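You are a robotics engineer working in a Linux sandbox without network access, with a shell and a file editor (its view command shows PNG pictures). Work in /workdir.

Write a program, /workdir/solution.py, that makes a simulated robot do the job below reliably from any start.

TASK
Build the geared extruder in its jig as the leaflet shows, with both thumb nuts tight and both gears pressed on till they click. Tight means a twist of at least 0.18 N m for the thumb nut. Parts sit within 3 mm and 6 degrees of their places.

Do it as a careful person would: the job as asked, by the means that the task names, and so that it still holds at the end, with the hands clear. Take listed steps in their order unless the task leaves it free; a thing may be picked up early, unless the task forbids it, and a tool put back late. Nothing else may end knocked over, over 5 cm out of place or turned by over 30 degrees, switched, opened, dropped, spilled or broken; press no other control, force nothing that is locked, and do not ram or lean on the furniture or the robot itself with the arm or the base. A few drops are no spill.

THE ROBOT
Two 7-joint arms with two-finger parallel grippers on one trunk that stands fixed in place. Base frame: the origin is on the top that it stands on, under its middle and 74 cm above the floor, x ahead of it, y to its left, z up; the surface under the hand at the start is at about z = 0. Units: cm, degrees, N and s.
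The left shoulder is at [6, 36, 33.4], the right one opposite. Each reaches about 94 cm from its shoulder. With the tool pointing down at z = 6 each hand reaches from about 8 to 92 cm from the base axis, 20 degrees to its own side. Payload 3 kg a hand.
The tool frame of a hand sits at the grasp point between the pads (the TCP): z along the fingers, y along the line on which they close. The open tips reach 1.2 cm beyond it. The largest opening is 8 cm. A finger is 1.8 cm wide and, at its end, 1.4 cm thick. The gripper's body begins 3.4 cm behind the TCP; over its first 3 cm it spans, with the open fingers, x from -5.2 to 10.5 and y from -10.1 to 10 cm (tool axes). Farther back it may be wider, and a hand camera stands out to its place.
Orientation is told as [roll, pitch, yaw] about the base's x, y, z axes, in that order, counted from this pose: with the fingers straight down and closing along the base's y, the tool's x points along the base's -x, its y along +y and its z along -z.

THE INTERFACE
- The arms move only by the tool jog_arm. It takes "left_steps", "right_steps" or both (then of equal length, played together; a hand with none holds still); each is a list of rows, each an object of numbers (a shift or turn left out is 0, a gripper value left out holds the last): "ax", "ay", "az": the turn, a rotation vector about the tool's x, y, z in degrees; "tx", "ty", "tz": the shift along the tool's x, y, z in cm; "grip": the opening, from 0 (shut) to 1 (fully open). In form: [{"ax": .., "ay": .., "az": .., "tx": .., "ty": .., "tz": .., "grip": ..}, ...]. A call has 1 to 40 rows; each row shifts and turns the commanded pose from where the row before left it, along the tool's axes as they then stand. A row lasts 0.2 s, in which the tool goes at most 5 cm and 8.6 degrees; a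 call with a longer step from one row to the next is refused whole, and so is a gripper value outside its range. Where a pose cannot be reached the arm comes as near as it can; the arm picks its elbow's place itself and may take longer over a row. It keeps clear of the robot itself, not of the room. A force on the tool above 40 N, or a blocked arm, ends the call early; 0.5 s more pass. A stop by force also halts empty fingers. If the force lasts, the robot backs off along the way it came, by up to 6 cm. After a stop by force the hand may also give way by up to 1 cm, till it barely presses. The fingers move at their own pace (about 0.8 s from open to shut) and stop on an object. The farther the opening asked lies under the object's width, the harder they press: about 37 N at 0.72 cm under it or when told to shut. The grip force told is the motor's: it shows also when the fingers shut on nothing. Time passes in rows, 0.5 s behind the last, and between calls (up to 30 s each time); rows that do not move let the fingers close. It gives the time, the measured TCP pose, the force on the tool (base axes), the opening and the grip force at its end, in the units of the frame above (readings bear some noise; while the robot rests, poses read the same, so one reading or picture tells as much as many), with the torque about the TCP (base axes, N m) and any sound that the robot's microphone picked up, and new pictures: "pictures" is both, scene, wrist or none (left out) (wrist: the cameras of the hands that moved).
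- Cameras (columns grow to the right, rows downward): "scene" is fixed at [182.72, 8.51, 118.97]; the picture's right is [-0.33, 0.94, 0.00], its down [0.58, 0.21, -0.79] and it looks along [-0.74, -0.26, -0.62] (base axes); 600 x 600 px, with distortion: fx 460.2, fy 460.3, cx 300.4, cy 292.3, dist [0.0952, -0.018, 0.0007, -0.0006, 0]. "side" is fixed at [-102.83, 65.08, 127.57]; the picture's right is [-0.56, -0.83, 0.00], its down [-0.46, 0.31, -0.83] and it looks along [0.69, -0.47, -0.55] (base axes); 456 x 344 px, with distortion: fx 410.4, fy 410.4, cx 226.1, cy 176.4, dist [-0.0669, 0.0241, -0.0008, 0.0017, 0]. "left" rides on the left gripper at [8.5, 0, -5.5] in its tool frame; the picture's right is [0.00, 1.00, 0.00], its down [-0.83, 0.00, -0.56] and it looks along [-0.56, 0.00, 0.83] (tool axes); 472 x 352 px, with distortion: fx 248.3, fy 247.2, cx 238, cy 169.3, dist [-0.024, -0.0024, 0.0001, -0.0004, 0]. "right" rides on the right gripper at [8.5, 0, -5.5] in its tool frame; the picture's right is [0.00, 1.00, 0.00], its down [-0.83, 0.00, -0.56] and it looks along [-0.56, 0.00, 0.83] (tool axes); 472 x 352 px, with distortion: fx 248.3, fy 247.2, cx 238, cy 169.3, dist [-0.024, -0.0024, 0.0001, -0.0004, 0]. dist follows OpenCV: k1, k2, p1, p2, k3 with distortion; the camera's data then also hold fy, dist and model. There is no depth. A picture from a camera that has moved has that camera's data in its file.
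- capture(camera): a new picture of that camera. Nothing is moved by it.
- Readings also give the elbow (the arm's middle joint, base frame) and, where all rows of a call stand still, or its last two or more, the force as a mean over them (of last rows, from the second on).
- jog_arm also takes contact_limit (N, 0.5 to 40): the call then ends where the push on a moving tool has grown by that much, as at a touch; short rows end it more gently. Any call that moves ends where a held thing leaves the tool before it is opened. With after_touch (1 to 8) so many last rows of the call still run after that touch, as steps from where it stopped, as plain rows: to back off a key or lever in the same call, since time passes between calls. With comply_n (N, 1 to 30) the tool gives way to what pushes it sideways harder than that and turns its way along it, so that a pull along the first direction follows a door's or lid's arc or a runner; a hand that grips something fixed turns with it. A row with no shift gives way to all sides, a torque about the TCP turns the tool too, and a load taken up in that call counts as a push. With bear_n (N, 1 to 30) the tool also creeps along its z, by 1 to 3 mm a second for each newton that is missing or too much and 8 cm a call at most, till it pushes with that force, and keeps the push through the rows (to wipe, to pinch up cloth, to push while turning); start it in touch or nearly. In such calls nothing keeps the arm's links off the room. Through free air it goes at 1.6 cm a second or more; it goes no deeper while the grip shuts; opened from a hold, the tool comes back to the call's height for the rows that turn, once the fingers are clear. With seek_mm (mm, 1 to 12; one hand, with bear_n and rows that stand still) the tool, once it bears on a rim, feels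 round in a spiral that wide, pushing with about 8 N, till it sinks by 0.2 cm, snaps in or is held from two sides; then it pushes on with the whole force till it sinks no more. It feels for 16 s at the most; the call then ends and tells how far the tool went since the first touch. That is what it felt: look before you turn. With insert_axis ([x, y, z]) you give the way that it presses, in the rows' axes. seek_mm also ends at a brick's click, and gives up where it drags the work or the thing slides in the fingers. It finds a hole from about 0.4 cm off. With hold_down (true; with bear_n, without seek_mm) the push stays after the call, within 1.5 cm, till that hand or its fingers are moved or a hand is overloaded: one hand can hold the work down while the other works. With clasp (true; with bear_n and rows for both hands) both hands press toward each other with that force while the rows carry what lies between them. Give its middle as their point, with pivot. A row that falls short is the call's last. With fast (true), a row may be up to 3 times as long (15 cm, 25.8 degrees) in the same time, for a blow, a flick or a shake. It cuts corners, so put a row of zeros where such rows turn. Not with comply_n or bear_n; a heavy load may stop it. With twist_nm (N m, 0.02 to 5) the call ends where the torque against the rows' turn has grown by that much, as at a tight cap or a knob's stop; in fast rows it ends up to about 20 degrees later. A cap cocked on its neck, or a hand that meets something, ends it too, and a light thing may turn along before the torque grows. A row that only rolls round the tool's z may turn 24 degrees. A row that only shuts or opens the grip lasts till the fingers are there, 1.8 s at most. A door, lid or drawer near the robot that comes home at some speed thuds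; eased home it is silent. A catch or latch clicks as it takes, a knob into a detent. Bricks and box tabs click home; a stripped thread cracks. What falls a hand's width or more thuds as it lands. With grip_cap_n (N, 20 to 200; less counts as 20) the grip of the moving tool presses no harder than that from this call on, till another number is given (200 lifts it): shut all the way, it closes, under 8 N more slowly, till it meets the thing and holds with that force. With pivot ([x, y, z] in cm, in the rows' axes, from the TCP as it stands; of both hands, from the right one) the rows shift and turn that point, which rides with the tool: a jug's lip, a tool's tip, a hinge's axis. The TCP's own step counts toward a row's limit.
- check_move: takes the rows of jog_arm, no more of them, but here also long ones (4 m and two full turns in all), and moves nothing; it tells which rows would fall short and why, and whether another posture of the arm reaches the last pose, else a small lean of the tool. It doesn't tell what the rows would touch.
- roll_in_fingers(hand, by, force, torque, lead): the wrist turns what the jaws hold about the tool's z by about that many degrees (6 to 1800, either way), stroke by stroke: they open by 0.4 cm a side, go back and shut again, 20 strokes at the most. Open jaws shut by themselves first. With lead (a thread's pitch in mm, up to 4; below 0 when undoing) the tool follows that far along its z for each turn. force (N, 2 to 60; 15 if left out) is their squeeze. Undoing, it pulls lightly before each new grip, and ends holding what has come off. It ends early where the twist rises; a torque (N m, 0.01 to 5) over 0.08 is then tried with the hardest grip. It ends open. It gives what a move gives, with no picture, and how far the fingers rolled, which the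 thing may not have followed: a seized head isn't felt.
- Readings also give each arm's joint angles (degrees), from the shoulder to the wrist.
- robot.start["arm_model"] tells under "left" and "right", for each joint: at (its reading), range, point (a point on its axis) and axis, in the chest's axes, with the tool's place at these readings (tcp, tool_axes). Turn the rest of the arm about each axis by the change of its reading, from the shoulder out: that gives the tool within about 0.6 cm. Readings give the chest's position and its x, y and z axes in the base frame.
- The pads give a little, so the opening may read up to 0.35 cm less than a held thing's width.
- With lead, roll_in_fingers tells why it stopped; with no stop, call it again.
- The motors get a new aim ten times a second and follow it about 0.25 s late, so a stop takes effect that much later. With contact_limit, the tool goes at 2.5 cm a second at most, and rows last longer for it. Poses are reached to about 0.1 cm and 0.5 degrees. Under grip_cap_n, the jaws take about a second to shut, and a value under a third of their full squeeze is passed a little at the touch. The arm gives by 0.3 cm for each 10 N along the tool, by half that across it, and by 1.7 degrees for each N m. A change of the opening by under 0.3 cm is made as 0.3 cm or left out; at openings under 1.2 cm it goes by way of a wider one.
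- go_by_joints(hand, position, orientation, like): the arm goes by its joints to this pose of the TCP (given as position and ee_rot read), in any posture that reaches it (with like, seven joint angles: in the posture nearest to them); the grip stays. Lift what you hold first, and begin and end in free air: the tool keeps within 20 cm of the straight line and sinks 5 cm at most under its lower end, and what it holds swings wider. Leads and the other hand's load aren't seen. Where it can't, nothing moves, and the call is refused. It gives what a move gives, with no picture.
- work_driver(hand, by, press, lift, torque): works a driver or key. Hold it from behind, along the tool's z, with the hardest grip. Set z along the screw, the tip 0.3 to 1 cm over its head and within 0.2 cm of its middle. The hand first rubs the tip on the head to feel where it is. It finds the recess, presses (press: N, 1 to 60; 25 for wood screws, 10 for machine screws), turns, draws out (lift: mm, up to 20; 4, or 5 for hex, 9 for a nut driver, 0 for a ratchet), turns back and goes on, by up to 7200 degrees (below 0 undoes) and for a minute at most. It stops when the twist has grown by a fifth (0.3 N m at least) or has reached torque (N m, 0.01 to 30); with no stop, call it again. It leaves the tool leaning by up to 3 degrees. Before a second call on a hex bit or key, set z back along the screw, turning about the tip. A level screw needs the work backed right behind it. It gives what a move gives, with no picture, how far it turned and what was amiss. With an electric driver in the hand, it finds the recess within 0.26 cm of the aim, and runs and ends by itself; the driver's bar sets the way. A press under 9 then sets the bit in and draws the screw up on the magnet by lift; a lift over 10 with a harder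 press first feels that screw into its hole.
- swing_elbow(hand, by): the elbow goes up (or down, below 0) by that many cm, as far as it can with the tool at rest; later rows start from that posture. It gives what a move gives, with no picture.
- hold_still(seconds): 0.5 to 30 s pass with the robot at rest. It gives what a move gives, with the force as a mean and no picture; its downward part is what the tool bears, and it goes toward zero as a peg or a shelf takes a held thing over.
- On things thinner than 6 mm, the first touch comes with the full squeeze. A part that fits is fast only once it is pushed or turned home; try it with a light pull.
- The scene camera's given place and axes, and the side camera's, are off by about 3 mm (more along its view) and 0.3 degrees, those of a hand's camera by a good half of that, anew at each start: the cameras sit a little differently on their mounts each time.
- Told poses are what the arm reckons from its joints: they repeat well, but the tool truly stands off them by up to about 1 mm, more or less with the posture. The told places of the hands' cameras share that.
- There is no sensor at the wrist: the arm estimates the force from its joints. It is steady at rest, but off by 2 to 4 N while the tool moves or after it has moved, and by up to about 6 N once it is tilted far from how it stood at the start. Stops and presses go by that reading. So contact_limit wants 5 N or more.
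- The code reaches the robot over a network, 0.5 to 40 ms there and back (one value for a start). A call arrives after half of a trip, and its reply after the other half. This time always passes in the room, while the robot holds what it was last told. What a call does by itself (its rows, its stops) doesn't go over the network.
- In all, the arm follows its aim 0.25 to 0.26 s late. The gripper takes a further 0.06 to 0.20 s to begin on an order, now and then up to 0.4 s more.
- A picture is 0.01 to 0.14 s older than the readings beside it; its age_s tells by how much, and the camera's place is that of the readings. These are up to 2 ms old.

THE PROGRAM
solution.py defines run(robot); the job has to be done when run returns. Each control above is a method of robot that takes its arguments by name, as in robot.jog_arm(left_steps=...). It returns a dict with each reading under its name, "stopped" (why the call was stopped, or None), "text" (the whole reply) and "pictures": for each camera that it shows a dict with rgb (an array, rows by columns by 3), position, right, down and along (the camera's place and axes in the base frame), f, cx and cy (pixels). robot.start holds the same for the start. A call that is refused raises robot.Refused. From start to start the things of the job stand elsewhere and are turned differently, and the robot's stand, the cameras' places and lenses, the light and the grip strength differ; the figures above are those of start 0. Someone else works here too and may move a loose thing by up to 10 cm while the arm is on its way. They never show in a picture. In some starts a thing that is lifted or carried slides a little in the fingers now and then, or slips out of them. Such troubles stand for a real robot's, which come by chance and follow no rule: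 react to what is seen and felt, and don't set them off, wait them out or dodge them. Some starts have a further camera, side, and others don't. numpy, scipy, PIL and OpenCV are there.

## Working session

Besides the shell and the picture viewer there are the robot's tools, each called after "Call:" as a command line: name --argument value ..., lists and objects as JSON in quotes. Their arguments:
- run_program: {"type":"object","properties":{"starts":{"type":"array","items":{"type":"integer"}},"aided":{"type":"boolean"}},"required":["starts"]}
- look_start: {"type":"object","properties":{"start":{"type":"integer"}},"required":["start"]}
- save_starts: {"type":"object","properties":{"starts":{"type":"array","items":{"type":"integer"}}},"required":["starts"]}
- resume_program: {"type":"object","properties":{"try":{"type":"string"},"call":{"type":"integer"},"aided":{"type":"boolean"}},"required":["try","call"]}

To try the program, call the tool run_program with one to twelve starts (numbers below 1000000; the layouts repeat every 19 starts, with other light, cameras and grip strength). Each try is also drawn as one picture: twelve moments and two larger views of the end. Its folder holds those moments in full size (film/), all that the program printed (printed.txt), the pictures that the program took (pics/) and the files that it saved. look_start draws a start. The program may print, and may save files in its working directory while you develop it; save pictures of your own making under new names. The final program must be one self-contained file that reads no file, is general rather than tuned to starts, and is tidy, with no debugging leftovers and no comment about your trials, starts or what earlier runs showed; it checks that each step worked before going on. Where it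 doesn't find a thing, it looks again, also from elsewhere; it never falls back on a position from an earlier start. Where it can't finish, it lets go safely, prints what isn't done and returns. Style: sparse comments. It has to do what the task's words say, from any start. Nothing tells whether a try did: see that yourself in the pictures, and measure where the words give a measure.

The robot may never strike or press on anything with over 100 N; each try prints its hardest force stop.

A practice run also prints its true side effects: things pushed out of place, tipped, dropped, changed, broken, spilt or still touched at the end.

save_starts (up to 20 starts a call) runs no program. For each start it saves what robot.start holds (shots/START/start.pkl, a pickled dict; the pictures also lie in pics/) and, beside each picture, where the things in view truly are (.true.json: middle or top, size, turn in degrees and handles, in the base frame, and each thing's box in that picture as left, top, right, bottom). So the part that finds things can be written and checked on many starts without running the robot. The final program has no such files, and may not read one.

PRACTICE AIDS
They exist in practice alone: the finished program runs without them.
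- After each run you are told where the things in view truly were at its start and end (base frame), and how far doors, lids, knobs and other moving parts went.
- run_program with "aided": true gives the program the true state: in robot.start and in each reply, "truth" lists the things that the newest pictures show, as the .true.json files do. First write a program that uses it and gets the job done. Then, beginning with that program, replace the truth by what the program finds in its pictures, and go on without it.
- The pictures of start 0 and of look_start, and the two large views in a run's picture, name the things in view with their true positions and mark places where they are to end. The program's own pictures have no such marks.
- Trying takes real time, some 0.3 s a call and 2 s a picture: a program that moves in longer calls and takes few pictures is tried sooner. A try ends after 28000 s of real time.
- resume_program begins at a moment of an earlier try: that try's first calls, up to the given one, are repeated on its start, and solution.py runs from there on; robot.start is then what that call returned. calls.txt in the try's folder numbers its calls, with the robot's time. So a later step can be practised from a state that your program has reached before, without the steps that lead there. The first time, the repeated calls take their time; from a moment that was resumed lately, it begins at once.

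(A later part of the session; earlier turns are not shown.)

```bash
cd /workdir && cat dev/p5_arm.py dev/p6_plan.py dev/p4_world.py
```

```text
# ---------------------------------------------------------------- the arms

CAMERA = np.array([8.5, 0, -5.5])
GAZE = np.array([-0.56, 0, 0.83])
ROW = ("tx", "ty", "tz", "ax", "ay", "az")
UPPER_ARM, FOREARM = 32.7, 39.3
OPEN = 8.0
TOUCH = 6.0


class Mishap(Exception):
    """Something did not work, and can be tried again."""


def tool_axes(yaw, pitch=0.0):
    return rot(EZ * yaw) @ rot(EY * pitch) @ DOWN


def camera_pose(place, R):
    return pose(np.asarray(place, float) - R @ CAMERA, R)


def surface(x0, x1, y0, y1, z0, z1, step):
    """Points on the sides of a box in the tool's axes, and on its face toward the finger tips."""
    x, y, z = np.meshgrid(*(np.linspace(a, b, 2 + int((b - a) / step)) for a, b in ((x0, x1), (y0, y1), (z0, z1))))
    return np.stack([x, y, z], -1)[(x == x0) | (x == x1) | (y == y0) | (y == y1) | (z == z1)]


PALM = np.concatenate([surface(-2, 2, -10.2, 10.2, -3.6, -3.4, 0.9), surface(-3, 3, -10.3, 10.3, -9, -5, 2),
                       surface(-5.2, -2.9, -2, 2, -6, -4.3, 0.9), surface(7.2, 10.7, -2, 2, -8, -4.7, 0.9),
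                       surface(-6, 7, -6, 6, -20, -10, 3)])


@lru_cache(None)
def finger_points(width, gap):
    """Points on the room that the fingers take between these openings."""
    x, share, z = surface(-1, 1, 0, 2, -2.7, 1.2, 0.36).T
    back = ramp(z, 1.2, -2.2)
    y = width / 2 + share / 2 * ((gap - width) / 2 + 1.45 + 1.2 * back)
    half = np.c_[x * (0.87 + 0.18 * back), y, z]
    return np.r_[half, half * [1, -1, 1]]


def eased(n):
    """Shares of a way for about n rows that start and end gently."""
    rows = np.arange(int(np.ceil(n)) + 3 if n > 1 else 1 + int(3 * n))
    speed = np.minimum(np.minimum(rows + 1, rows[::-1] + 0.5), 3)
    return np.cumsum(speed) / speed.sum()


class Arm:
    def __init__(self, robot, side):
        self.robot, self.side = robot, side
        self.sign = 1 if side == "left" else -1
        self.shoulder = np.array([6, 36 * self.sign, 33.4])
        self.home = pose((50, 44 * self.sign, 34), DOWN)
        self.calibrated, self.woods = False, []
        self.load = self.held = self.width = None  # the part in the fingers, its pose in the tool's axes, its width
        self.clicked = False
        self.read(robot.start)
        self.posture = self.joints
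        self.mount = inv(self.T) @ camera_of(robot.start["pictures"][side])

    def read(self, reply):
        position, angles, self.gap = (reply[f"{self.side}_{k}"] for k in ("position", "ee_rot", "finger_gap"))
        self.T = pose(position, Rotation.from_euler("xyz", angles, degrees=True).as_matrix() @ DOWN)
        self.force, self.torque = (np.array(reply[f"{self.side}_{k}"]) for k in ("ft_force", "wrist_torque"))
        self.elbow, self.joints = reply[f"{self.side}_elbow"], reply[f"{self.side}_joint angles"]
        self.clicked |= any(sound in str(reply.get("heard")) for sound in ("snap", "click"))
        if self.load:
            self.load.T = self.T @ self.held
            if self.gap < self.width - 0.45:
                self.load = None
                raise Mishap("it slipped out of the fingers")
        return reply

    def _wrist(self, tools):
        """The wrist's middle, and the direction from it to the hand's axis."""
        along = tools[..., :3, 2]
        out = tools[..., :3, 3] - 20.7 * along - self.shoulder
        across = unit(out - along * np.sum(out * along, -1)[..., None])
        return self.shoulder + out - 8.8 * across, across

    def twist(self, tools):
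        """The last joint's angle from the middle of its range."""
        x, y = (np.sum(self._wrist(tools)[1] * tools[..., :3, i], -1) for i in (0, 1))
        return wrap(np.degrees(np.arctan2(-y, -x)) + 45 * self.sign)

    def bend(self, tools):
        """How far the hand is bent inward and sideways from the forearm's line, with the elbow up."""
        out = self._wrist(tools)[0] - self.shoulder
        stretch, ahead = norm(out), unit(out * (1, 1, 0))
        corner = np.arccos(np.clip((stretch ** 2 + FOREARM ** 2 - UPPER_ARM ** 2) / (2 * stretch * FOREARM), -1, 1))
        forearm = np.degrees(np.arccos(-out[..., 2] / stretch) - corner) - 12
        along = tools[..., :3, 2]
        hand = np.degrees(np.arctan2(np.sum(along * ahead, -1), -along[..., 2]))
        return forearm - hand, np.degrees(np.arcsin(np.abs(np.cross(ahead, along)[..., 2]).clip(0, 1)))

    def strain(self, tools):
        """A cost that grows toward the limits of the arm, and is infinite beyond them."""
        stretch, twist = norm(self._wrist(tools)[0] - self.shoulder), np.abs(self.twist(tools))
        inward, sideways = self.bend(tools)
        cost = ramp(stretch, 68, 71) + ramp(twist, 120, 150) + twist / 500 + 1.5 * ramp(inward, 10, -15)
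        steady = (inward > -15) & (sideways < np.maximum(1.5, 1.3 * (inward - 5)))
        return np.where((stretch < 71) & (stretch > 24) & (twist < 150) & steady, cost, np.inf)

    def wrist_points(self, tools):
        wrist, across = self._wrist(tools)
        axis = np.cross(tools[:, :3, 2], across)
        grid = product(np.arange(-6, 12.1, 2), np.arange(-5, 5.1, 2))
        return np.stack([wrist + a * axis + b * across - 5.5 * EZ for a, b in grid], 1)

    def lifts(self, relief, tools, width, gap):
        """For each margin, how far the hand has to be raised from each pose to be clear."""
        bulk = np.concatenate([apply_each(tools, PALM), self.wrist_points(tools)], 1)
        return np.maximum(relief.lifts(apply_each(tools, finger_points(width, gap))), relief.lifts(bulk)[[3, 3, 3, 4, 4]])

    def way(self, start, end, stride=3.5):
        """Poses along a way that curves round the shoulder, on which the hand turns as its last joint allows."""
        ends = []
        for T in (start, end):
            x, y, z = T[:3, 3] - self.shoulder
            bearing = np.degrees(np.arctan2(y, x))
            R = rot(-EZ * bearing) @ T[:3, :3]
            lean, about = swing(-EZ, R[:, 2]), self.twist(T) - 45 * self.sign
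            ends.append(np.r_[np.hypot(x, y), z, bearing, about + wrap(yaw_of(lean.T @ R @ DOWN) - about), rotvec(lean)])
        change, most = ends[1] - ends[0], np.abs(ends).max(0)
        sweep = np.radians(abs(change[2]))
        length = norm(np.r_[change[:2], most[0] * sweep])
        angle = abs(change[2] + change[3]) + norm(change[4:]) + norm(most[4:]) * sweep
        return [pose(self.shoulder, yaw=bearing) @ pose((out, 0, z), rot(lean) @ tool_axes(yaw))
                for out, z, bearing, yaw, *lean in ends[0] + eased(max(length / stride, angle / 8))[:, None] * change]

    def raise_elbow(self):
        """Puts the elbow up again if it has wandered to a side."""
        out = unit(self._wrist(self.T)[0] - self.shoulder)
        if angle_between(np.cross(out, EZ), np.cross(out, self.elbow - self.shoulder)) > 22:
            self.read(self.robot.swing_elbow(hand=self.side, by=30))

    def untangle(self):
        """Goes back to the usual posture if the wrist has flipped over."""
        if abs(self.joints[4]) > 90:
            self.rise(max(0, 34 - self.T[2, 3]), 3)
            self.read(self.robot.go_by_joints(hand=self.side, position=self.home[:3, 3].tolist(),
                                              orientation=[0, 0, 0], like=self.posture))

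    def jog(self, rows, **options):
        return self.read(self.robot.jog_arm(**{f"{self.side}_steps": rows}, **options))

    def follow(self, poses, **options):
        steps = [inv(a) @ b for a, b in zip([self.T] + poses, poses)]
        rows = [dict(zip(ROW, np.r_[step[:3, 3], rotvec(step)].tolist())) for step in steps]
        for first in range(0, len(rows), 40):
            reply = self.jog(rows[first:first + 40], **options)
            if reply["stopped"]:
                break
        return reply

    def move(self, T, stride=3.5, **options):
        return self.follow(self.way(self.T, T, stride), **options)

    def feel(self, T, stride=0.4):
        """Moves slowly; tells whether it touched something on the way."""
        return bool(self.move(T, stride, contact_limit=TOUCH)["stopped"])

    def off(self, T):
        return norm(self.T[:3, 3] - T[:3, 3]) + 0.03 * norm(rotvec(inv(self.T) @ T))

    def settle(self, T):
        """Goes slowly to a pose, in a second go if the first falls short; tells whether nothing was in the way."""
        return not any(self.off(T) > 0.14 and self.feel(T) for _ in range(2))

    def rise(self, by, stride=0.6):
        goal = shifted(self.T, EZ * by)
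        if all(self.move(goal, stride)["stopped"] for _ in range(3)):
            raise Mishap("the hand cannot be raised")

    def grip(self, gap, **options):
        return self.jog([{"grip": float(np.clip(gap / OPEN, 0, 1))}, {}], **options)

    def look(self):
        picture = self.jog([{}], pictures="wrist")["pictures"][self.side]
        wood = wood_colour(picture["rgb"])
        if wood is not None:
            self.woods.append(wood)
        return View(picture, self.T, self.gap, self.mount, np.median(self.woods, 0) if self.woods else WOOD)


# ---------------------------------------------------------------- grasps

Plan = namedtuple("Plan", "cost arm index width gap pick relabel")
ROLLS = (0, -12, 12)  # the jaws square up a part that they meet this much askew


@lru_cache(None)
def grasps_of(kind):
    """The tool's poses in the part's axes, with the width and the cost of each."""
    found = []
    for middle, closing, width, half, cost in kind.grips:
        face = middle + lattice((1, 1, 1), 1 / 3) * half
        hand = np.r_[finger_points(width + 0.3, width + 0.3), PALM[PALM[:, 2] > -5]]
        options = []
        for side, angle in product((1, -1), range(0, 360, 15)):
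            R = rot(closing * angle) @ np.c_[np.cross(EZ, closing * side), closing * side, -EZ]
            for beyond, aside in product((-0.2, 0, 0.2, 0.4, 0.6, 0.85), (0, 0.3, -0.3, 0.6, -0.6)):
                G = pose(middle + R @ [aside, 0, beyond - 1.2], R)
                x, _, z = apply(inv(G), face).T
                covered = ramp(np.maximum(abs(x), abs(z - 0.35)), 0.95, 0.6).mean()
                if covered > 0.15 and kind.shape.distance(apply(G, hand)).min() > 0.05:
                    options.append((G, covered, cost + 0.5 * abs(aside)))
        most = max(covered for _, covered, _ in options)
        found += [(G, width, extra + 0.8 * (most / covered - 1)) for G, covered, extra in options]
    return [np.array(column) for column in zip(*found)]


def lean_of(tools):
    return np.degrees(np.arccos(np.clip(-tools[..., 2, 2], -1, 1)))


def crowding(lifts):
    """A cost for a hand that comes near things, infinite where it would touch them."""
    return np.where(lifts[1] < 0, np.array([1, 0.5, 1, 0.6, 0.3]) @ ramp(lifts, -0.12, 0.2), np.inf)


def plan_pick(part, grasps, widths, costs, arm, relief, shunned):
    """The cheapest of these grasps by which the arm can take the part, other than as it failed before."""
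    starts = np.array([part.T @ S for S in part.kind.alike])
    rolls = np.array([pose(EZ * 0.7, rot(EX * a)) @ pose(-EZ * 0.7) for a in ROLLS])
    picks = ((starts @ grasps[:, None])[:, :, None] @ rolls).reshape(len(grasps), -1, 4, 4)
    bounds = costs[:, None] + arm.strain(picks) + np.tile(np.abs(ROLLS) / 8, len(starts))
    bounds += np.where(lean_of(picks) < 62, 0.02 * lean_of(picks), np.inf)
    for T in shunned:
        bounds += 1.0 * (np.abs(picks - T)[..., :3, :3].max((-1, -2)) < 0.4)
    best = Plan(np.inf, *[None] * 6)
    for i in np.argsort(bounds.min(1)):
        for slack, extra in ((1.4, 0), (0.7, 0.5)):
            hopeful = np.flatnonzero(bounds[i] + extra < best.cost)
            if len(hopeful):
                gap = min(widths[i] + slack, OPEN)
                totals = bounds[i, hopeful] + extra + crowding(arm.lifts(relief, picks[i, hopeful], widths[i], gap))
                if totals.min() < best.cost:
                    j = hopeful[totals.argmin()]
                    S = part.kind.alike[j // len(ROLLS)]
                    best = Plan(totals.min(), arm, i, widths[i], gap, picks[i, j], S)
    return best


def plan_rests(kind, goals, worth, arm, relief):
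    """For each grasp, the cost of setting the part down in the best of these poses, and that pose."""
    grasps, widths, costs = grasps_of(kind)
    puts = goals @ grasps[:, None]
    totals = worth + arm.strain(puts) + np.where(lean_of(puts) < 62, 0.01 * lean_of(puts), np.inf)
    for i in np.flatnonzero(np.isfinite(totals).any(1)):
        few = np.argsort(totals[i])[:4]
        checked = totals[i, few] + crowding(arm.lifts(relief, puts[i, few], widths[i], widths[i] + 1))
        totals[i] = np.inf
        totals[i, few] = checked
    return costs + totals.min(1), goals[totals.argmin(1)]


# ---------------------------------------------------------------- what is where

WANTED = (COVER, WHEEL, IDLER, GUIDE, BEARING, BEARING, SHAFT, PINION, SPRING, NUT, NUT, MOTOR)
HOLDERS = {BEARING: [(22.5, -9, 0.8), (28, -9, 0.8)], SHAFT: [(16.5, -9, 0.18)], COVER: [(0, -15, 1.0)]}
PATCHES = {WHEEL: (8, 70), IDLER: (2.5, 20), GUIDE: (0.5, 6), BEARING: (0.5, 4), SHAFT: (0.3, 2.5), PINION: (1.5, 9),
           SPRING: (0.6, 5), COVER: (15, 120), MOTOR: (0.5, 35), NUT: (1.5, 14)}


def find_frame(view):
    """The frame's pose and the score for it: it is the large grey thing on the wood."""
    found = []
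    for place in view.blobs("grey", BOARD + DECK, 50, 220):
        sights = [Sight(view, FRAME, place, [])]
        shifts = lattice((3.5, 3.5, 0), 0.25)
        tries = [match(sights, pose([*place[:2], BOARD], R), shifts) for R in FRAME.upright]
        found += [climb(sights, T, [EZ], [EX, EY], (2, 1)) for _, T in sorted(tries, key=lambda t: -t[0])[:4]]
    return best_of(found)


class Relief:
    """The height of whatever stands on the table, as it is and widened by each of the margins."""
    CELL, CORNER, SIZE = 0.1, np.array([-10, -50]), np.array([1150, 900])
    MARGINS = (0, 1, 2, 4, 10)

    def __init__(self, bodies):
        heights = np.zeros(self.SIZE, np.float32)
        for radius, top in ((4.5, 6), (2.5, 99)):  # the robot's camera pole
            cv2.circle(heights, self.cell(np.zeros(2))[::-1].tolist(), int(radius / self.CELL), top, -1)
        for body in bodies:
            for solid in body.shape.solids:
                corners = apply(body.T, solid[2])
                (x0, y0), (x1, y1) = self.cell(corners.min(0)), self.cell(corners.max(0)) + 1
                eye = np.r_[corners.mean(0)[:2], 1e4]
                x, y = np.mgrid[x0:x1, y0:y1] * self.CELL
                rays = np.stack([x + self.CORNER[0], y + self.CORNER[1], 0 * x], -1) - eye
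                hit = body.shape.cast(apply(inv(body.T), eye), rays @ body.T[:3, :3], solid)[..., 0]
                heights[x0:x1, y0:y1] = np.maximum(heights[x0:x1, y0:y1], eye[2] * (1 - hit))
        self.maps = [heights]
        for more in np.diff(self.MARGINS):
            self.maps.append(cv2.dilate(self.maps[-1], disc(more)))

    def cell(self, points):
        return np.rint((points[..., :2] - self.CORNER) / self.CELL).astype(int).clip(0, self.SIZE - 1)

    def lifts(self, points):
        """For each margin, how far each set of points has to be raised to be clear."""
        x, y = np.moveaxis(self.cell(points), -1, 0)
        return np.array([(heights[x, y] - points[..., 2]).max(-1) for heights in self.maps])


class World:
    def __init__(self, kit):
        self.frame, self.board = Body(FRAME, kit), Body(KIT_BOARD, kit)
        self.leaflet = Body(LEAFLET, kit @ pose((0, -27, -0.4)))
        self.parts = []

    def bodies(self, *but):
        return [b for b in [self.frame, self.board, self.leaflet] + self.parts if b not in but]

    def relief(self, *but):
        return Relief(self.bodies(*but))

    def loose(self, kind=None):
        return [p for p in self.parts if p.seat is None and kind in (None, p.kind)]

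    def move_kit(self, T):
        self.frame.T = T
        for part in self.parts:
            if part.seat is not None:
                part.T = T @ part.seat

    def beyond_board(self, place):
        x, y, _ = apply(inv(self.board.T), place)
        return max(abs(x) - 34, abs(y + 7.5) - 17)

    @staticmethod
    def resting(kind, place, R, ground):
        """The part with its middle over this place, lying on the ground."""
        T = pose(place - R @ kind.shape.middle(), R)
        return shifted(T, EZ * (ground - apply(T, kind.shape.corners)[:, 2].min()))

    def sights(self, views, kind, place, *but):
        opaque = [b for b in self.bodies(*but) if b.kind is not COVER]
        return [Sight(v, kind, place, opaque) for v in views if v.shows(v.project(place)) and v.depth(place) > 3]

    def hidden_share(self, part, eye):
        """How much of the part other things hide from this eye."""
        points = apply(part.T, thinned(part.shape.wire, 24))
        near = [b for b in self.bodies(part, self.board) if b.kind is not COVER
                and norm(b.middle() - part.middle()) < b.shape.radius() + 6]
        hidden = [b.shape.hides(apply(inv(b.T), points), apply(inv(b.T), eye)) for b in near]
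        return np.any(hidden, 0).mean()

    def fit_furniture(self, views):
        sights = [Sight(v, KIT_BOARD, self.board.middle(), [self.frame]) for v in views]
        self.board.T = refine(sights, self.board.T, spread=(0.3, 0.3, 0.02, 0.01, 0.01, 1), reaches=(4, 3, 2, 2))
        sights = [Sight(v, LEAFLET, self.leaflet.middle(), []) for v in views]
        for reach, step in ((8, 0.4), (2, 0.2)):
            shifts = lattice((reach, reach / 2, 0), step) @ self.board.T[:3, :3].T
            yaws = np.arange(-4, 4.1) * reach / 8
            self.leaflet.T = best_of(match(sights, self.leaflet.T @ pose(yaw=a), shifts) for a in yaws)[1]
        self.leaflet.T = refine(sights, self.leaflet.T, spread=(3, 3, 0.02, 0.02, 0.02, 3), reaches=(9, 7, 5, 4, 3, 2))

    def track(self, body, views, reach=0.3, turn=0.1):
        """Follows a small sideways shift of a body; gives the score and the pose."""
        sights = self.sights(views, body.kind, body.middle(), body)
        if not sights:
            return 0.0, body.T
        _, T = match(sights, body.T, lattice((reach, reach, 0), 0.05))
        T = refine(sights, T, body.T, (reach / 6, reach / 6, 0.001, 0.005, 0.005, turn), reaches=(3, 2, 2, 1.5))
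        return match(sights, T)[0], T

    def follow_frame(self, views):
        score, T = self.track(self.frame, views)
        if score > FRAME.sure:
            self.move_kit(T)

    def seeds(self, kind, views, relief, fallen):
        """Places where something of the kind's colour lies on the table, the board or the kit."""
        known = [b for b in self.bodies(self.board) if b.kind is not COVER]
        if fallen:
            known = [b for b in known if b.kind.colour in (None, kind.colour)]
        places = []
        for view in views:
            for end in view.blobs(kind.colour, 0.8, *PATCHES[kind], known):
                ray = np.linspace(view.T[:3, 3], end, 300)
                place = ray[np.argmax(relief.lifts(ray[:, None])[0] > -0.9)]
                if self.beyond_board(place) < 30 and all(norm(place - p) > 1 for p in places):
                    places.append(place)
        return places

    def spot(self, kind, views, dismissed=(), fallen=False):
        """The likeliest pose of a part of this kind that is not yet known, with its score."""
        others = [p.middle() for p in self.parts if p.kind is kind] + list(dismissed)
        best = 0.0, None
        for holder in HOLDERS.get(kind, ()):
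            T = self.board.T @ pose(holder)
            place = apply(T, kind.shape.middle())
            sights = self.sights(views, kind, place)
            if sights and all(norm(place - p) > 1.5 for p in others):
                best = best_of([best, match(sights, T, lattice((0.3, 0.3, 0), 0.06))])
        if best[0] > kind.sure:
            return best
        reach = 3.0 if kind is MOTOR else 0.8 + 0.25 * kind.shape.radius()
        relief = self.relief()
        for place in self.seeds(kind, views, relief, fallen):
            nearest = sorted(views, key=lambda v: norm(v.project(place) - v.centre))[:3]
            sights = self.sights(nearest, kind, place)
            shifts = lattice((reach, reach, 0.45 * (len(sights) > 1)), 0.15)
            turns = (kind.upright + kind.fallen * fallen) * bool(sights)
            tries = [match(sights, self.resting(kind, place, R, place[2] - 0.85), shifts) for R in turns]
            for score, T in sorted(tries, key=lambda t: -t[0])[:2]:
                if score > 0.6 * max(best[0], kind.sure):
                    score, T = climb(sights, T, [EX, EY, EZ], [EX, EY, EZ][:1 + min(len(sights), 2)], (14, 7))
                    if all(norm(apply(T, kind.shape.middle()) - p) > 1.5 for p in others):
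                        unsupported = abs(relief.lifts(apply(T, kind.shape.wire))[0])
                        best = best_of([best, (score * ramp(unsupported, 2.5, 0.7), T)])
        return best

    def examine(self, part, views):
        """The part's pose in close views, with the score for it; level unless it clearly leans."""
        kind, place = part.kind, part.middle()
        sights = self.sights(views, kind, place, part)
        if not sights:
            return 0.0, part.T
        shifts = lattice((0.8, 0.8, 0.3), 0.1)
        guesses = [part.T] + [turned(kind.shape, part.T, R) for R in kind.upright + kind.fallen]
        tries = sorted((match(sights, T, shifts) for T in guesses), key=lambda t: -t[0])
        fits = [refine(sights, climb(sights, T, [EX, EY, EZ], [EX, EY, EZ], (12, 5))[1]) for _, T in tries[:3]]
        score, T = best_of((match(sights, T)[0], T) for T in fits)
        lying = [(T @ S)[:3, :3] @ rest.T @ EZ for S in kind.alike for rest in kind.rests]
        flat = turned(kind.shape, T, swing(max(lying, key=lambda up: up[2]), EZ) @ T[:3, :3])
        flat = refine(sights, flat, spread=(1, 1, 1, 0.01, 0.01, 10))
        flat_score = match(sights, flat)[0]
        lean = norm(rotvec(flat @ inv(T))[:2])
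        return (flat_score, flat) if lean < 4 or flat_score > score - 0.02 else (score, T)
```

```bash
cd /workdir && cat dev/l.py; ls runs/026_start3 | head -30; python3 dev/l.py 026_3 0 5000 | grep -n -i -E "nut|mishap|stop" | tail -40
```

```text
"""l.py run [from to] [-v]: compact log"""
import sys,re
a=[x for x in sys.argv[1:] if x[0]!='-'];lo,hi=(int(a[1]),int(a[2])) if len(a)>1 else (0,1e9)
for l in open('/workdir/runs/%s/log.txt'%a[0].replace('_','_start')):
    m=re.match(r'\[(\d+) ',l)
    if m and not lo<=int(m[1])<=hi: continue
    l=re.sub(r" ?'stops so far': '[^']*'",'',l).replace(' {}','').replace("{'pictures': 'wrist'} ",'').replace("{'grip_cap_n': 200} ",'')
    if re.match(r'\[\d+ \d+\] p \[',l): continue
    if '-v' not in sys.argv and re.match(r'\[\d+ \d+\] (settle|track|load|plan|swin)',l): continue
    l=re.sub(r'stopped in row (\d+) \(\w+ hand\): ',r'r\1 ',l);l=re.sub(r'( \(the readings.*?|; the commanded.*?)(?= p \[| \{)','',l)
    l=l.replace("' since the first touch': ",'').replace("'",'').replace('the torque grew by the amount asked','TWIST').replace('the force on the tool passed its limit at','FORCE').replace(' tilt 0.0','').replace('examine','ex')
    print(re.sub(r'^\[(\d+) \d+\]',r'\1',l.rstrip())[:210])
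calls.txt
d026_ex.jpg
d028_tr.jpg
d040_ex.jpg
d055_ex.jpg
d057_tr.jpg
d068_ex.jpg
d070_tr.jpg
d081_ex.jpg
d083_tr.jpg
d089_ld.jpg
d091_ld.jpg
d100_ex.jpg
d102_tr.jpg
d108_ld.jpg
d110_ld.jpg
d110_tr.jpg
d119_ex.jpg
d119_tr.jpg
d123_ex.jpg
d125_tr.jpg
d131_ld.jpg
d133_ld.jpg
d133_tr.jpg
d142_ex.jpg
d142_tr.jpg
d155_ex.jpg
d155_tr.jpg
d159_ex.jpg
d161_tr.jpg
119:423 === STEP 11 second thumb nut real 1933
120:429 ex thumb nut 0.82 [24.22 -16.61 0.85] yaw -12.0 | true [24.2 -16.6 1.6] yaw -136.0 tilt 0 err [0.02 -0.01 -0.]
124:450 ex thumb nut 0.73 [54.28 5.99 6.4] yaw 12.0 | true [54.3 6.0 7.1] yaw -84.0 tilt 0 err [-0.02 -0.01 0.05]
127:490 {twist_nm: 0.25} STOP:r3 TWIST p [54.27 6.02 7.31] F [0.2 1.6 -1.7] Tz -0.07 gap 2.45
128:492 {twist_nm: 0.4} STOP:r20 TWIST p [54.35 6.01 7.31] F [-1.2 0.0 -1.5] Tz -0.24 gap 2.35
129:499 ex thumb nut 0.58 [54.34 5.97 7.86] yaw -176.5 tilt 180.0 | true [54.3 6.0 6.6] yaw 117.0 tilt 0 err [0.04 -0.03 0.51]
131:508 STOP:r14 FORCE 53 N p [58.6 -3.17 7.63] F [1.9 -0.5 1.4] Tz -0.21 gap 2.35
132:508 PRINT second thumb nut: the arm did not get there (r14 FORCE 53 N (the readings are from after the stop); the commanded pose is now the measured one)
135:510 STOP:r8 FORCE 47 N p [58.34 -3.72 7.34] F [0.2 -2.1 0.2] Tz -0.13 gap 2.35
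136:510 PRINT thumb nut: the arm did not get there (r8 FORCE 47 N (the readings are from after the stop); the commanded pose is now the measured one)
137:517 ex thumb nut 0.67 [58.21 -2.34 6.57] yaw 0.0 | true [58.2 -2.3 7.3] yaw 65.0 tilt 0 err [0.01 -0.04 0.02]
146:546 PRINT second thumb nut: it does not go in
149:548 STOP:r12 FORCE 64 N p [59.04 -1.96 7.81] F [-1.0 -1.2 2.0] Tz 0.01 gap 2.35
150:548 PRINT thumb nut: the arm did not get there (r12 FORCE 64 N (the readings are from after the stop); the commanded pose is now the measured one)
151:555 ex thumb nut 0.71 [58.44 -2.56 6.43] yaw 36.0 tilt 12.2 | true [58.3 -2.7 7.1] yaw -147.0 tilt 12 err [0.05 0. 0.06]
161:584 PRINT second thumb nut: it does not go in
164:586 STOP:r12 FORCE 54 N p [58.77 -2.18 7.82] F [-0.3 -0.8 -0.5] Tz -0.08 gap 2.35
165:586 PRINT thumb nut: the arm did not get there (r12 FORCE 54 N (the readings are from after the stop); the commanded pose is now the measured one)
166:593 ex thumb nut 0.74 [58.26 -2.76 6.33] yaw -35.4 tilt 9.0 | true [58.2 -2.9 7.0] yaw -12.0 tilt 9 err [0. 0.04 0.08]
175:622 PRINT second thumb nut: it does not go in
178:624 STOP:r12 FORCE 47 N p [58.76 -2.25 7.76] F [0.2 -0.3 0.1] Tz -0.11 gap 2.35
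179:624 PRINT thumb nut: the arm did not get there (r12 FORCE 47 N (the readings are from after the stop); the commanded pose is now the measured one)
180:631 ex thumb nut 0.74 [58.24 -2.73 6.34] yaw -0.4 tilt 7.9 | true [58.2 -2.8 7.0] yaw 122.0 tilt 8 err [-0. -0.02 0.08]
190:660 PRINT second thumb nut: it does not go in
193:662 STOP:r12 FORCE 51 N p [58.59 -2.38 7.85] F [-0.5 -1.0 -0.2] Tz 0.05 gap 2.35
194:662 PRINT thumb nut: the arm did not get there (r12 FORCE 51 N (the readings are from after the stop); the commanded pose is now the measured one)
195:669 ex thumb nut 0.73 [58.47 -2.66 6.31] yaw -0.1 tilt 6.5 | true [58.4 -2.7 7.0] yaw -102.0 tilt 7 err [0.05 -0.04 0.06]
203:698 PRINT second thumb nut: it does not go in
206:700 STOP:r12 FORCE 55 N p [58.48 -2.21 7.44] F [-1.2 0.9 -0.5] Tz -0.05 gap 2.35
207:700 PRINT thumb nut: the arm did not get there (r12 FORCE 55 N (the readings are from after the stop); the commanded pose is now the measured one)
208:707 ex thumb nut 0.75 [58.22 -2.55 6.03] yaw 0.1 | true [58.2 -2.6 6.8] yaw 32.0 tilt 0 err [0.02 0.05 -0.02]
218:736 PRINT second thumb nut: it does not go in
221:738 STOP:r12 FORCE 42 N p [58.55 -2.41 7.39] F [-0.7 -1.3 -3.6] Tz 0.02 gap 2.35
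222:738 PRINT thumb nut: the arm did not get there (r12 FORCE 42 N (the readings are from after the stop); the commanded pose is now the measured one)
223:745 ex thumb nut 0.76 [58.45 -2.56 6.08] yaw 24.0 | true [58.4 -2.6 6.8] yaw 168.0 tilt 0 err [0.05 0.04 0.03]
231:774 PRINT second thumb nut: it does not go in
234:776 STOP:r12 FORCE 51 N p [58.77 -2.0 7.57] F [-1.2 1.4 -0.2] Tz -0.06 gap 2.35
235:776 PRINT thumb nut: the arm did not get there (r12 FORCE 51 N (the readings are from after the stop); the commanded pose is now the measured one)
236:779 PRINT Stopped: the second thumb nut could not be built in.
237:781 PRINT Not done: second thumb nut small gear large gear.
```

```bash
cd /workdir && python3 dev/l.py 026_3 488 510 -v; echo; python3 dev/l.py 026_3 20 100 -v | head -70
```

```text
490 {twist_nm: 0.25} STOP:r3 TWIST p [54.27 6.02 7.31] F [0.2 1.6 -1.7] Tz -0.07 gap 2.45
492 {twist_nm: 0.4} STOP:r20 TWIST p [54.35 6.01 7.31] F [-1.2 0.0 -1.5] Tz -0.24 gap 2.35
499 track frame 0.44 moved [0.03 -0.01 -0.] -0.0
499 ex thumb nut 0.58 [54.34 5.97 7.86] yaw -176.5 tilt 180.0 | true [54.3 6.0 6.6] yaw 117.0 tilt 0 err [0.04 -0.03 0.51]
499 plan 18.31 left gap 4.0 yaw -45 lean 0 tips [-0. 0. 1.4] via [57.75 -2.99 2.3] yaw 0.0 tilt 180.0
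501 track thumb nut 0.67 moved [-0.03 0.01 -0.] 0.0
503 settle [5 4 -5 5]
504 settle [-1 -7 3 2]
507 load gap 2.35 score 0.43 change [0.01 0.01 0.11] [0. -13.57 0.] | true [54.3 6.0 9.5] yaw 113.0 tilt 13 err [-0.06 0.08 0.5]
507 >> set_down
508 STOP:r14 FORCE 53 N p [58.6 -3.17 7.63] F [1.9 -0.5 1.4] Tz -0.21 gap 2.35
508 PRINT second thumb nut: the arm did not get there (r14 FORCE 53 N (the readings are from after the stop); the commanded pose is now the measured one)
508 >> recover
509 >> set_down
510 STOP:r8 FORCE 47 N p [58.34 -3.72 7.34] F [0.2 -2.1 0.2] Tz -0.13 gap 2.35
510 PRINT thumb nut: the arm did not get there (r8 FORCE 47 N (the readings are from after the stop); the commanded pose is now the measured one)

21 spot cover plate 0.43 [47.77 -9.07 1.7] yaw 0.1
21 spot large gear 0.63 [13.59 -8.68 0.05] yaw 0.9 tilt 7.0
21 spot idler arm 0.68 [77.02 12.97 0.6] yaw -60.0
21 spot filament guide 0.68 [46.57 -15.4 0.89] yaw 52.0 tilt 7.0
21 spot bearing 0.69 [70.25 -3.08 1.5] yaw 0.1
21 spot bearing 0.68 [75.87 -3.07 1.5] yaw 0.1
21 spot drive shaft 0.46 [64.19 -2.98 0.88] yaw 0.1
21 spot small gear 0.59 [41.17 -3.05 0.86] yaw 15.2
21 spot spring 0.62 [56.07 0.52 1.41] yaw 60.0 tilt 28.0
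21 spot thumb nut 0.74 [24.27 -16.67 0.81] yaw -14.0
21 spot thumb nut 0.72 [14.52 11. 0.7] yaw -14.0
21 spot motor 0.67 [69.95 -15.69 0.1] yaw 57.0
21 === STEP 0 motor real 95
21 plan 2.69 left gap 5.6 yaw -123 lean 12 direct
24 ELBOW left 36 [69. -14. 11.] bend 38 0 [14 62 36 70 -43 45 -62]
25 swin {hand: left by: 30} p [68.62 -14.02 10.82] F [0.7 -2.2 -0.3] Tz -0.06 gap 8.0
26 ex motor 0.65 [69.61 -15.22 0.85] yaw 56.9 | true [69.6 -15.2 4.0] yaw -33.0 tilt 0 err [0.01 -0.02 0.05]
26 plan 2.46 left gap 5.6 yaw -123 lean 12 direct
28 track motor 0.65 moved [0.01 -0.01 -0.] 0.5
30 settle [2 3 2 2]
31 settle [3 2 7 2]
32 PRINT motor: the fingers did not close on it
32 >> recover
35 plan 2.96 left gap 5.6 yaw -33 lean 30 tips [-0.2 0. 2.45] via [34.76 -5.03 0.74] yaw 0.0
39 swin {hand: left by: 30} p [68.52 -14.09 11.71] F [1.1 -0.6 -0.2] Tz -0.13 gap 7.95
40 ex motor 0.67 [69.59 -15.29 0.76] yaw 57.6 | true [69.6 -15.2 4.0] yaw -33.0 tilt 0 err [-0.01 -0.09 -0.03]
40 plan 2.98 right gap 5.6 yaw 148 lean 12 direct
50 swin {hand: right by: 30} p [48.65 5.89 12.21] F [-1.7 0.9 0.6] Tz 0.0 gap 8.0
51 calibrated right [47.72 6.01 0.8] yaw -0.0 mount [8.61 -0.2 -5.47]
51 plan 2.08 right gap 5.6 yaw 148 lean 12 direct
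55 ex motor 0.68 [69.68 -15.18 0.81] yaw 57.1 | true [69.6 -15.2 4.0] yaw -33.0 tilt 0 err [0.08 0.02 0.01]
55 plan 2.08 right gap 5.6 yaw 147 lean 12 direct
57 track motor 0.63 moved [-0.06 -0.04 -0.] 0.4
59 settle [5 5 -9 3]
60 settle [-5 -4 1 3]
61 PRINT motor: the fingers did not close on it
61 >> recover
64 plan 2.11 right gap 5.6 yaw -33 lean 12 direct
68 ex motor 0.64 [69.64 -15.22 0.79] yaw 57.3 | true [69.6 -15.3 4.0] yaw -33.0 tilt 0 err [0.04 0.08 -0.]
68 plan 2.11 right gap 5.6 yaw -33 lean 12 direct
70 track motor 0.72 moved [0.04 -0.02 -0.] -0.3
72 settle [-2 -2 -2 4]
73 settle [-4 2 2 1]
74 PRINT motor: the fingers did not close on it
74 >> recover
77 plan 2.18 right gap 5.6 yaw 57 lean 15 tips [-0.22 0. 1.98] via [34.76 -5.03 0.74] yaw 90.0
81 ex motor 0.68 [69.73 -15.23 0.73] yaw 56.7 | true [69.6 -15.3 4.0] yaw -33.0 tilt 0 err [0.13 0.07 -0.07]
81 plan 2.18 right gap 5.6 yaw 57 lean 15 tips [-0.22 0. 1.98] via [34.76 -5.03 0.74] yaw 90.0
83 track motor 0.61 moved [-0.09 0.03 -0.] 0.3
85 settle [5 -2 0 5]
86 settle [5 0 2 1]
89 load gap 4.20 score 0.67 change [-0.02 -0. -0.] [0. -0.05 0.] | true [69.6 -15.3 7.0] yaw -33.0 tilt 0 err [0.1 0.07 -0.06]
89 >> set_down
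91 load gap 4.20 score 0.71 change [0. -0. -0.] [-0. -0.08 -0.01] | true [34.6 -5.3 6.0] yaw 0.0 tilt 0 err [0.05 0.13 -0.02]
92 settle [1 -4 2 2]
93 TOUCH p [34.82 -4.92 3.94] F [-1.5 1.6 -1.1] Tz 0.08 gap 4.2
96 plan 0.18 right gap 5.6 yaw 90 lean 0 direct
100 ex motor 0.72 [34.77 -5.08 0.78] yaw 89.9 | true [34.8 -5.1 4.0] yaw 0.0 tilt 0 err [-0.03 0.02 -0.02]
100 plan 0.18 right gap 5.6 yaw 90 lean 0 direct
```

```bash
cd /workdir && python3 dev/l.py 026_8 0 5000 | grep -n -E "STEP" ; python3 dev/l.py 026_8 0 5000 | awk '/STEP 10/{f=1} f' | head -50; tail -25 runs/026_start8/log.txt | cut -c1-200
```

```text
14:22 === STEP 0 motor real 100
21:46 === STEP 1 shaft bearing real 219
33:83 === STEP 2 drive shaft real 406
39:106 === STEP 3 idler arm real 487
62:215 === STEP 4 idler bearing real 856
74:252 === STEP 5 idler arm real 1003
77:256 === STEP 6 spring real 1014
85:300 === STEP 7 filament guide real 1130
90:323 === STEP 8 spring real 1185
93:327 === STEP 9 cover plate real 1199
99:350 === STEP 10 first thumb nut real 1279
171:    builder.build(STEPS[name])
177:    log(=== STEP, D[order], step.name, real %.0f % (time.time() - D[t0])); return orig(b, step)
350 === STEP 10 first thumb nut real 1279
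356 ex thumb nut 0.83 [38.42 -2.09 0.85] yaw -12.0 | true [38.4 -2.1 1.6] yaw -145.0 tilt 0 err [0.02 0.01 -0.]
368 TOUCH p [41.2 5.94 7.99] F [2.3 -0.5 0.1] Tz -0.28 gap 2.48
369 {bear_n: 9 seek_mm: 2} {[0.02 0.0 -0.01]} p [41.21 5.94 7.98] F [-7.0 5.7 7.1] Tz -0.18 gap 2.46
370 {bear_n: 1} p [41.22 5.9 8.01] F [-4.4 7.6 1.8] Tz -0.19 gap 2.46
370 >> caught
371 TOUCH p [41.19 5.98 7.96] F [-0.6 1.9 -0.3] Tz -0.28 gap 2.46
372 TOUCH p [41.19 5.96 7.96] F [2.1 3.9 -1.2] Tz -0.28 gap 2.46
373 inserted None at [0.02 -0.03 0.61] yaw -0.2 tilt 0.3
381 ex thumb nut 0.58 [41.18 5.94 6.39] yaw -103.9 | true [41.2 5.9 7.1] yaw 62.0 tilt 0 err [-0.02 0.04 0.04]
381 MISFIT [0.02 0.59 0.] kit [-6.51 0. 5.59] yaw -104.3
381 >> tighten
387 {twist_nm: 0.25} STOP:r3 TWIST p [41.21 5.96 7.95] F [-0.7 1.6 -1.0] Tz -0.3 gap 2.54
407 {twist_nm: 0.25} STOP:r6 TWIST p [41.24 5.94 7.49] F [-0.3 2.5 -0.7] Tz -0.36 gap 2.38
421 {twist_nm: 0.25} STOP:r5 TWIST p [41.24 5.9 7.33] F [2.1 1.5 -0.7] Tz -0.37 gap 2.38
423 {twist_nm: 0.4} STOP:r14 TWIST p [41.13 5.95 7.37] F [0.6 -1.4 0.0] Tz -0.42 gap 2.36
430 ex thumb nut 0.43 [41.15 5.95 7.87] yaw 35.8 tilt 180.0 | true [41.2 5.9 6.6] yaw -89.0 tilt 0 err [-0.05 0.05 0.52]
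438 >> set_down
439 STOP:r11 FORCE 54 N p [38.07 -2.17 8.47] F [-2.6 1.5 0.8] Tz -0.26 gap 2.38
439 PRINT first thumb nut: the arm did not get there (r11 FORCE 54 N (the readings are from after the stop); the commanded pose is now the measured one)
439 >> recover
440 >> set_down
441 STOP:r9 FORCE 47 N p [37.39 -2.04 7.75] F [-0.7 1.5 -5.3] Tz -0.25 gap 2.38
441 PRINT thumb nut: the arm did not get there (r9 FORCE 47 N (the readings are from after the stop); the commanded pose is now the measured one)
448 ex thumb nut 0.60 [37.86 -0.72 7.84] yaw 116.0 tilt 180.0 | true [37.8 -0.7 6.6] yaw -111.0 tilt 0 err [0.06 -0.02 0.49]
456 >> set_down
457 STOP:r9 FORCE 67 N p [37.17 -1.92 7.34] F [-1.3 -2.3 -7.4] Tz -0.34 gap 2.38
457 PRINT first thumb nut: the arm did not get there (r9 FORCE 67 N (the readings are from after the stop); the commanded pose is now the measured one)
457 >> recover
458 >> set_down
459 STOP:r8 FORCE 49 N p [36.82 -2.22 7.56] F [-2.3 2.6 0.7] Tz -0.12 gap 2.36
459 PRINT thumb nut: the arm did not get there (r8 FORCE 49 N (the readings are from after the stop); the commanded pose is now the measured one)
466 ex thumb nut 0.73 [37.08 -1.8 6.32] yaw -0.2 tilt 10.7 | true [37.1 -1.7 7.0] yaw -111.0 tilt 11 err [0.01 0.04 0.06]
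477 TOUCH p [41.29 6.2 9.73] F [-1.4 -0.1 -6.4] Tz -0.17 gap 2.44
477 >> caught
479 TOUCH p [41.62 5.85 9.79] F [-0.3 1.3 -5.4] Tz -0.02 gap 2.44
484 TOUCH p [41.19 6.29 9.85] F [-1.9 0.1 -6.9] Tz -0.23 gap 2.44
484 >> caught
486 TOUCH p [41.36 6.16 9.88] F [-1.4 0.4 -7.0] Tz -0.2 gap 2.44
491 TOUCH p [41.27 6.26 9.74] F [1.9 0.6 -5.7] Tz -0.34 gap 2.44
491 >> caught
493 TOUCH p [41.17 6.23 9.76] F [0.8 1.8 -5.0] Tz -0.2 gap 2.44
495 PRINT first thumb nut: it does not go in
495 >> recover
496 >> set_down
497 STOP:r10 FORCE 53 N p [36.96 -1.35 8.11] F [-0.2 4.2 -1.3] Tz -0.14 gap 2.38
497 PRINT thumb nut: the arm did not get there (r10 FORCE 53 N (the readings are from after the stop); the commanded pose is now the measured one)
504 ex thumb nut 0.17 [37.66 -1.47 7.87] yaw -0.3 | true [39.7 1.7 7.4] yaw -143.0 tilt 3 err [-2.04 -3.17 1.22]
504 >> search
508 spot thumb nut 0.40 [23.87 -22.02 1.37] yaw -8.1 tilt 91.8
  File "solution.py", line 1729, in <lambda>
    setattr(cls, name, lambda *a, **k: f(orig, *a, **k))
                                       ~^^^^^^^^^^^^^^^
  File "solution.py", line 1772, in _
    def _(orig, b, *a, n=_n): log('>>', n); return orig(b, *a)
                                                   ~~~~^^^^^^^
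  File "solution.py", line 1367, in search
    if self.study(part):
       ~~~~~~~~~~^^^^^^
  File "solution.py", line 1346, in study
    score, T = world.examine(part, views)
               ~~~~~~~~~~~~~^^^^^^^^^^^^^
  File "solution.py", line 1729, in <lambda>
    setattr(cls, name, lambda *a, **k: f(orig, *a, **k))
                                       ~^^^^^^^^^^^^^^^
  File "solution.py", line 1776, in _
    sc, T = orig(w, part, views); log('examine', part.kind.name, '%.2f' % sc, brief(T), terr(part.kind, T)); snap('ex', views, [(part, T)]); return sc, T
                                                                                                             ~~~~^^^^^^^^^^^^^^^^^^^^^^^^^^
  File "solution.py", line 1719, in snap
    Image.fromarray(np.concatenate(ims, 1)).save('d%03d_%s.jpg' % (D['calls'], tag), quality=88)
                    ~~~~~~~~~~~~~~^^^^^^^^
ValueError: need at least one array to concatenate
[561 1457] PRINT ValueError('need at least one array to concatenate')
[561 1457] PRINT built 8
[561 1457] END real 2642 cpu 295 built 8
```

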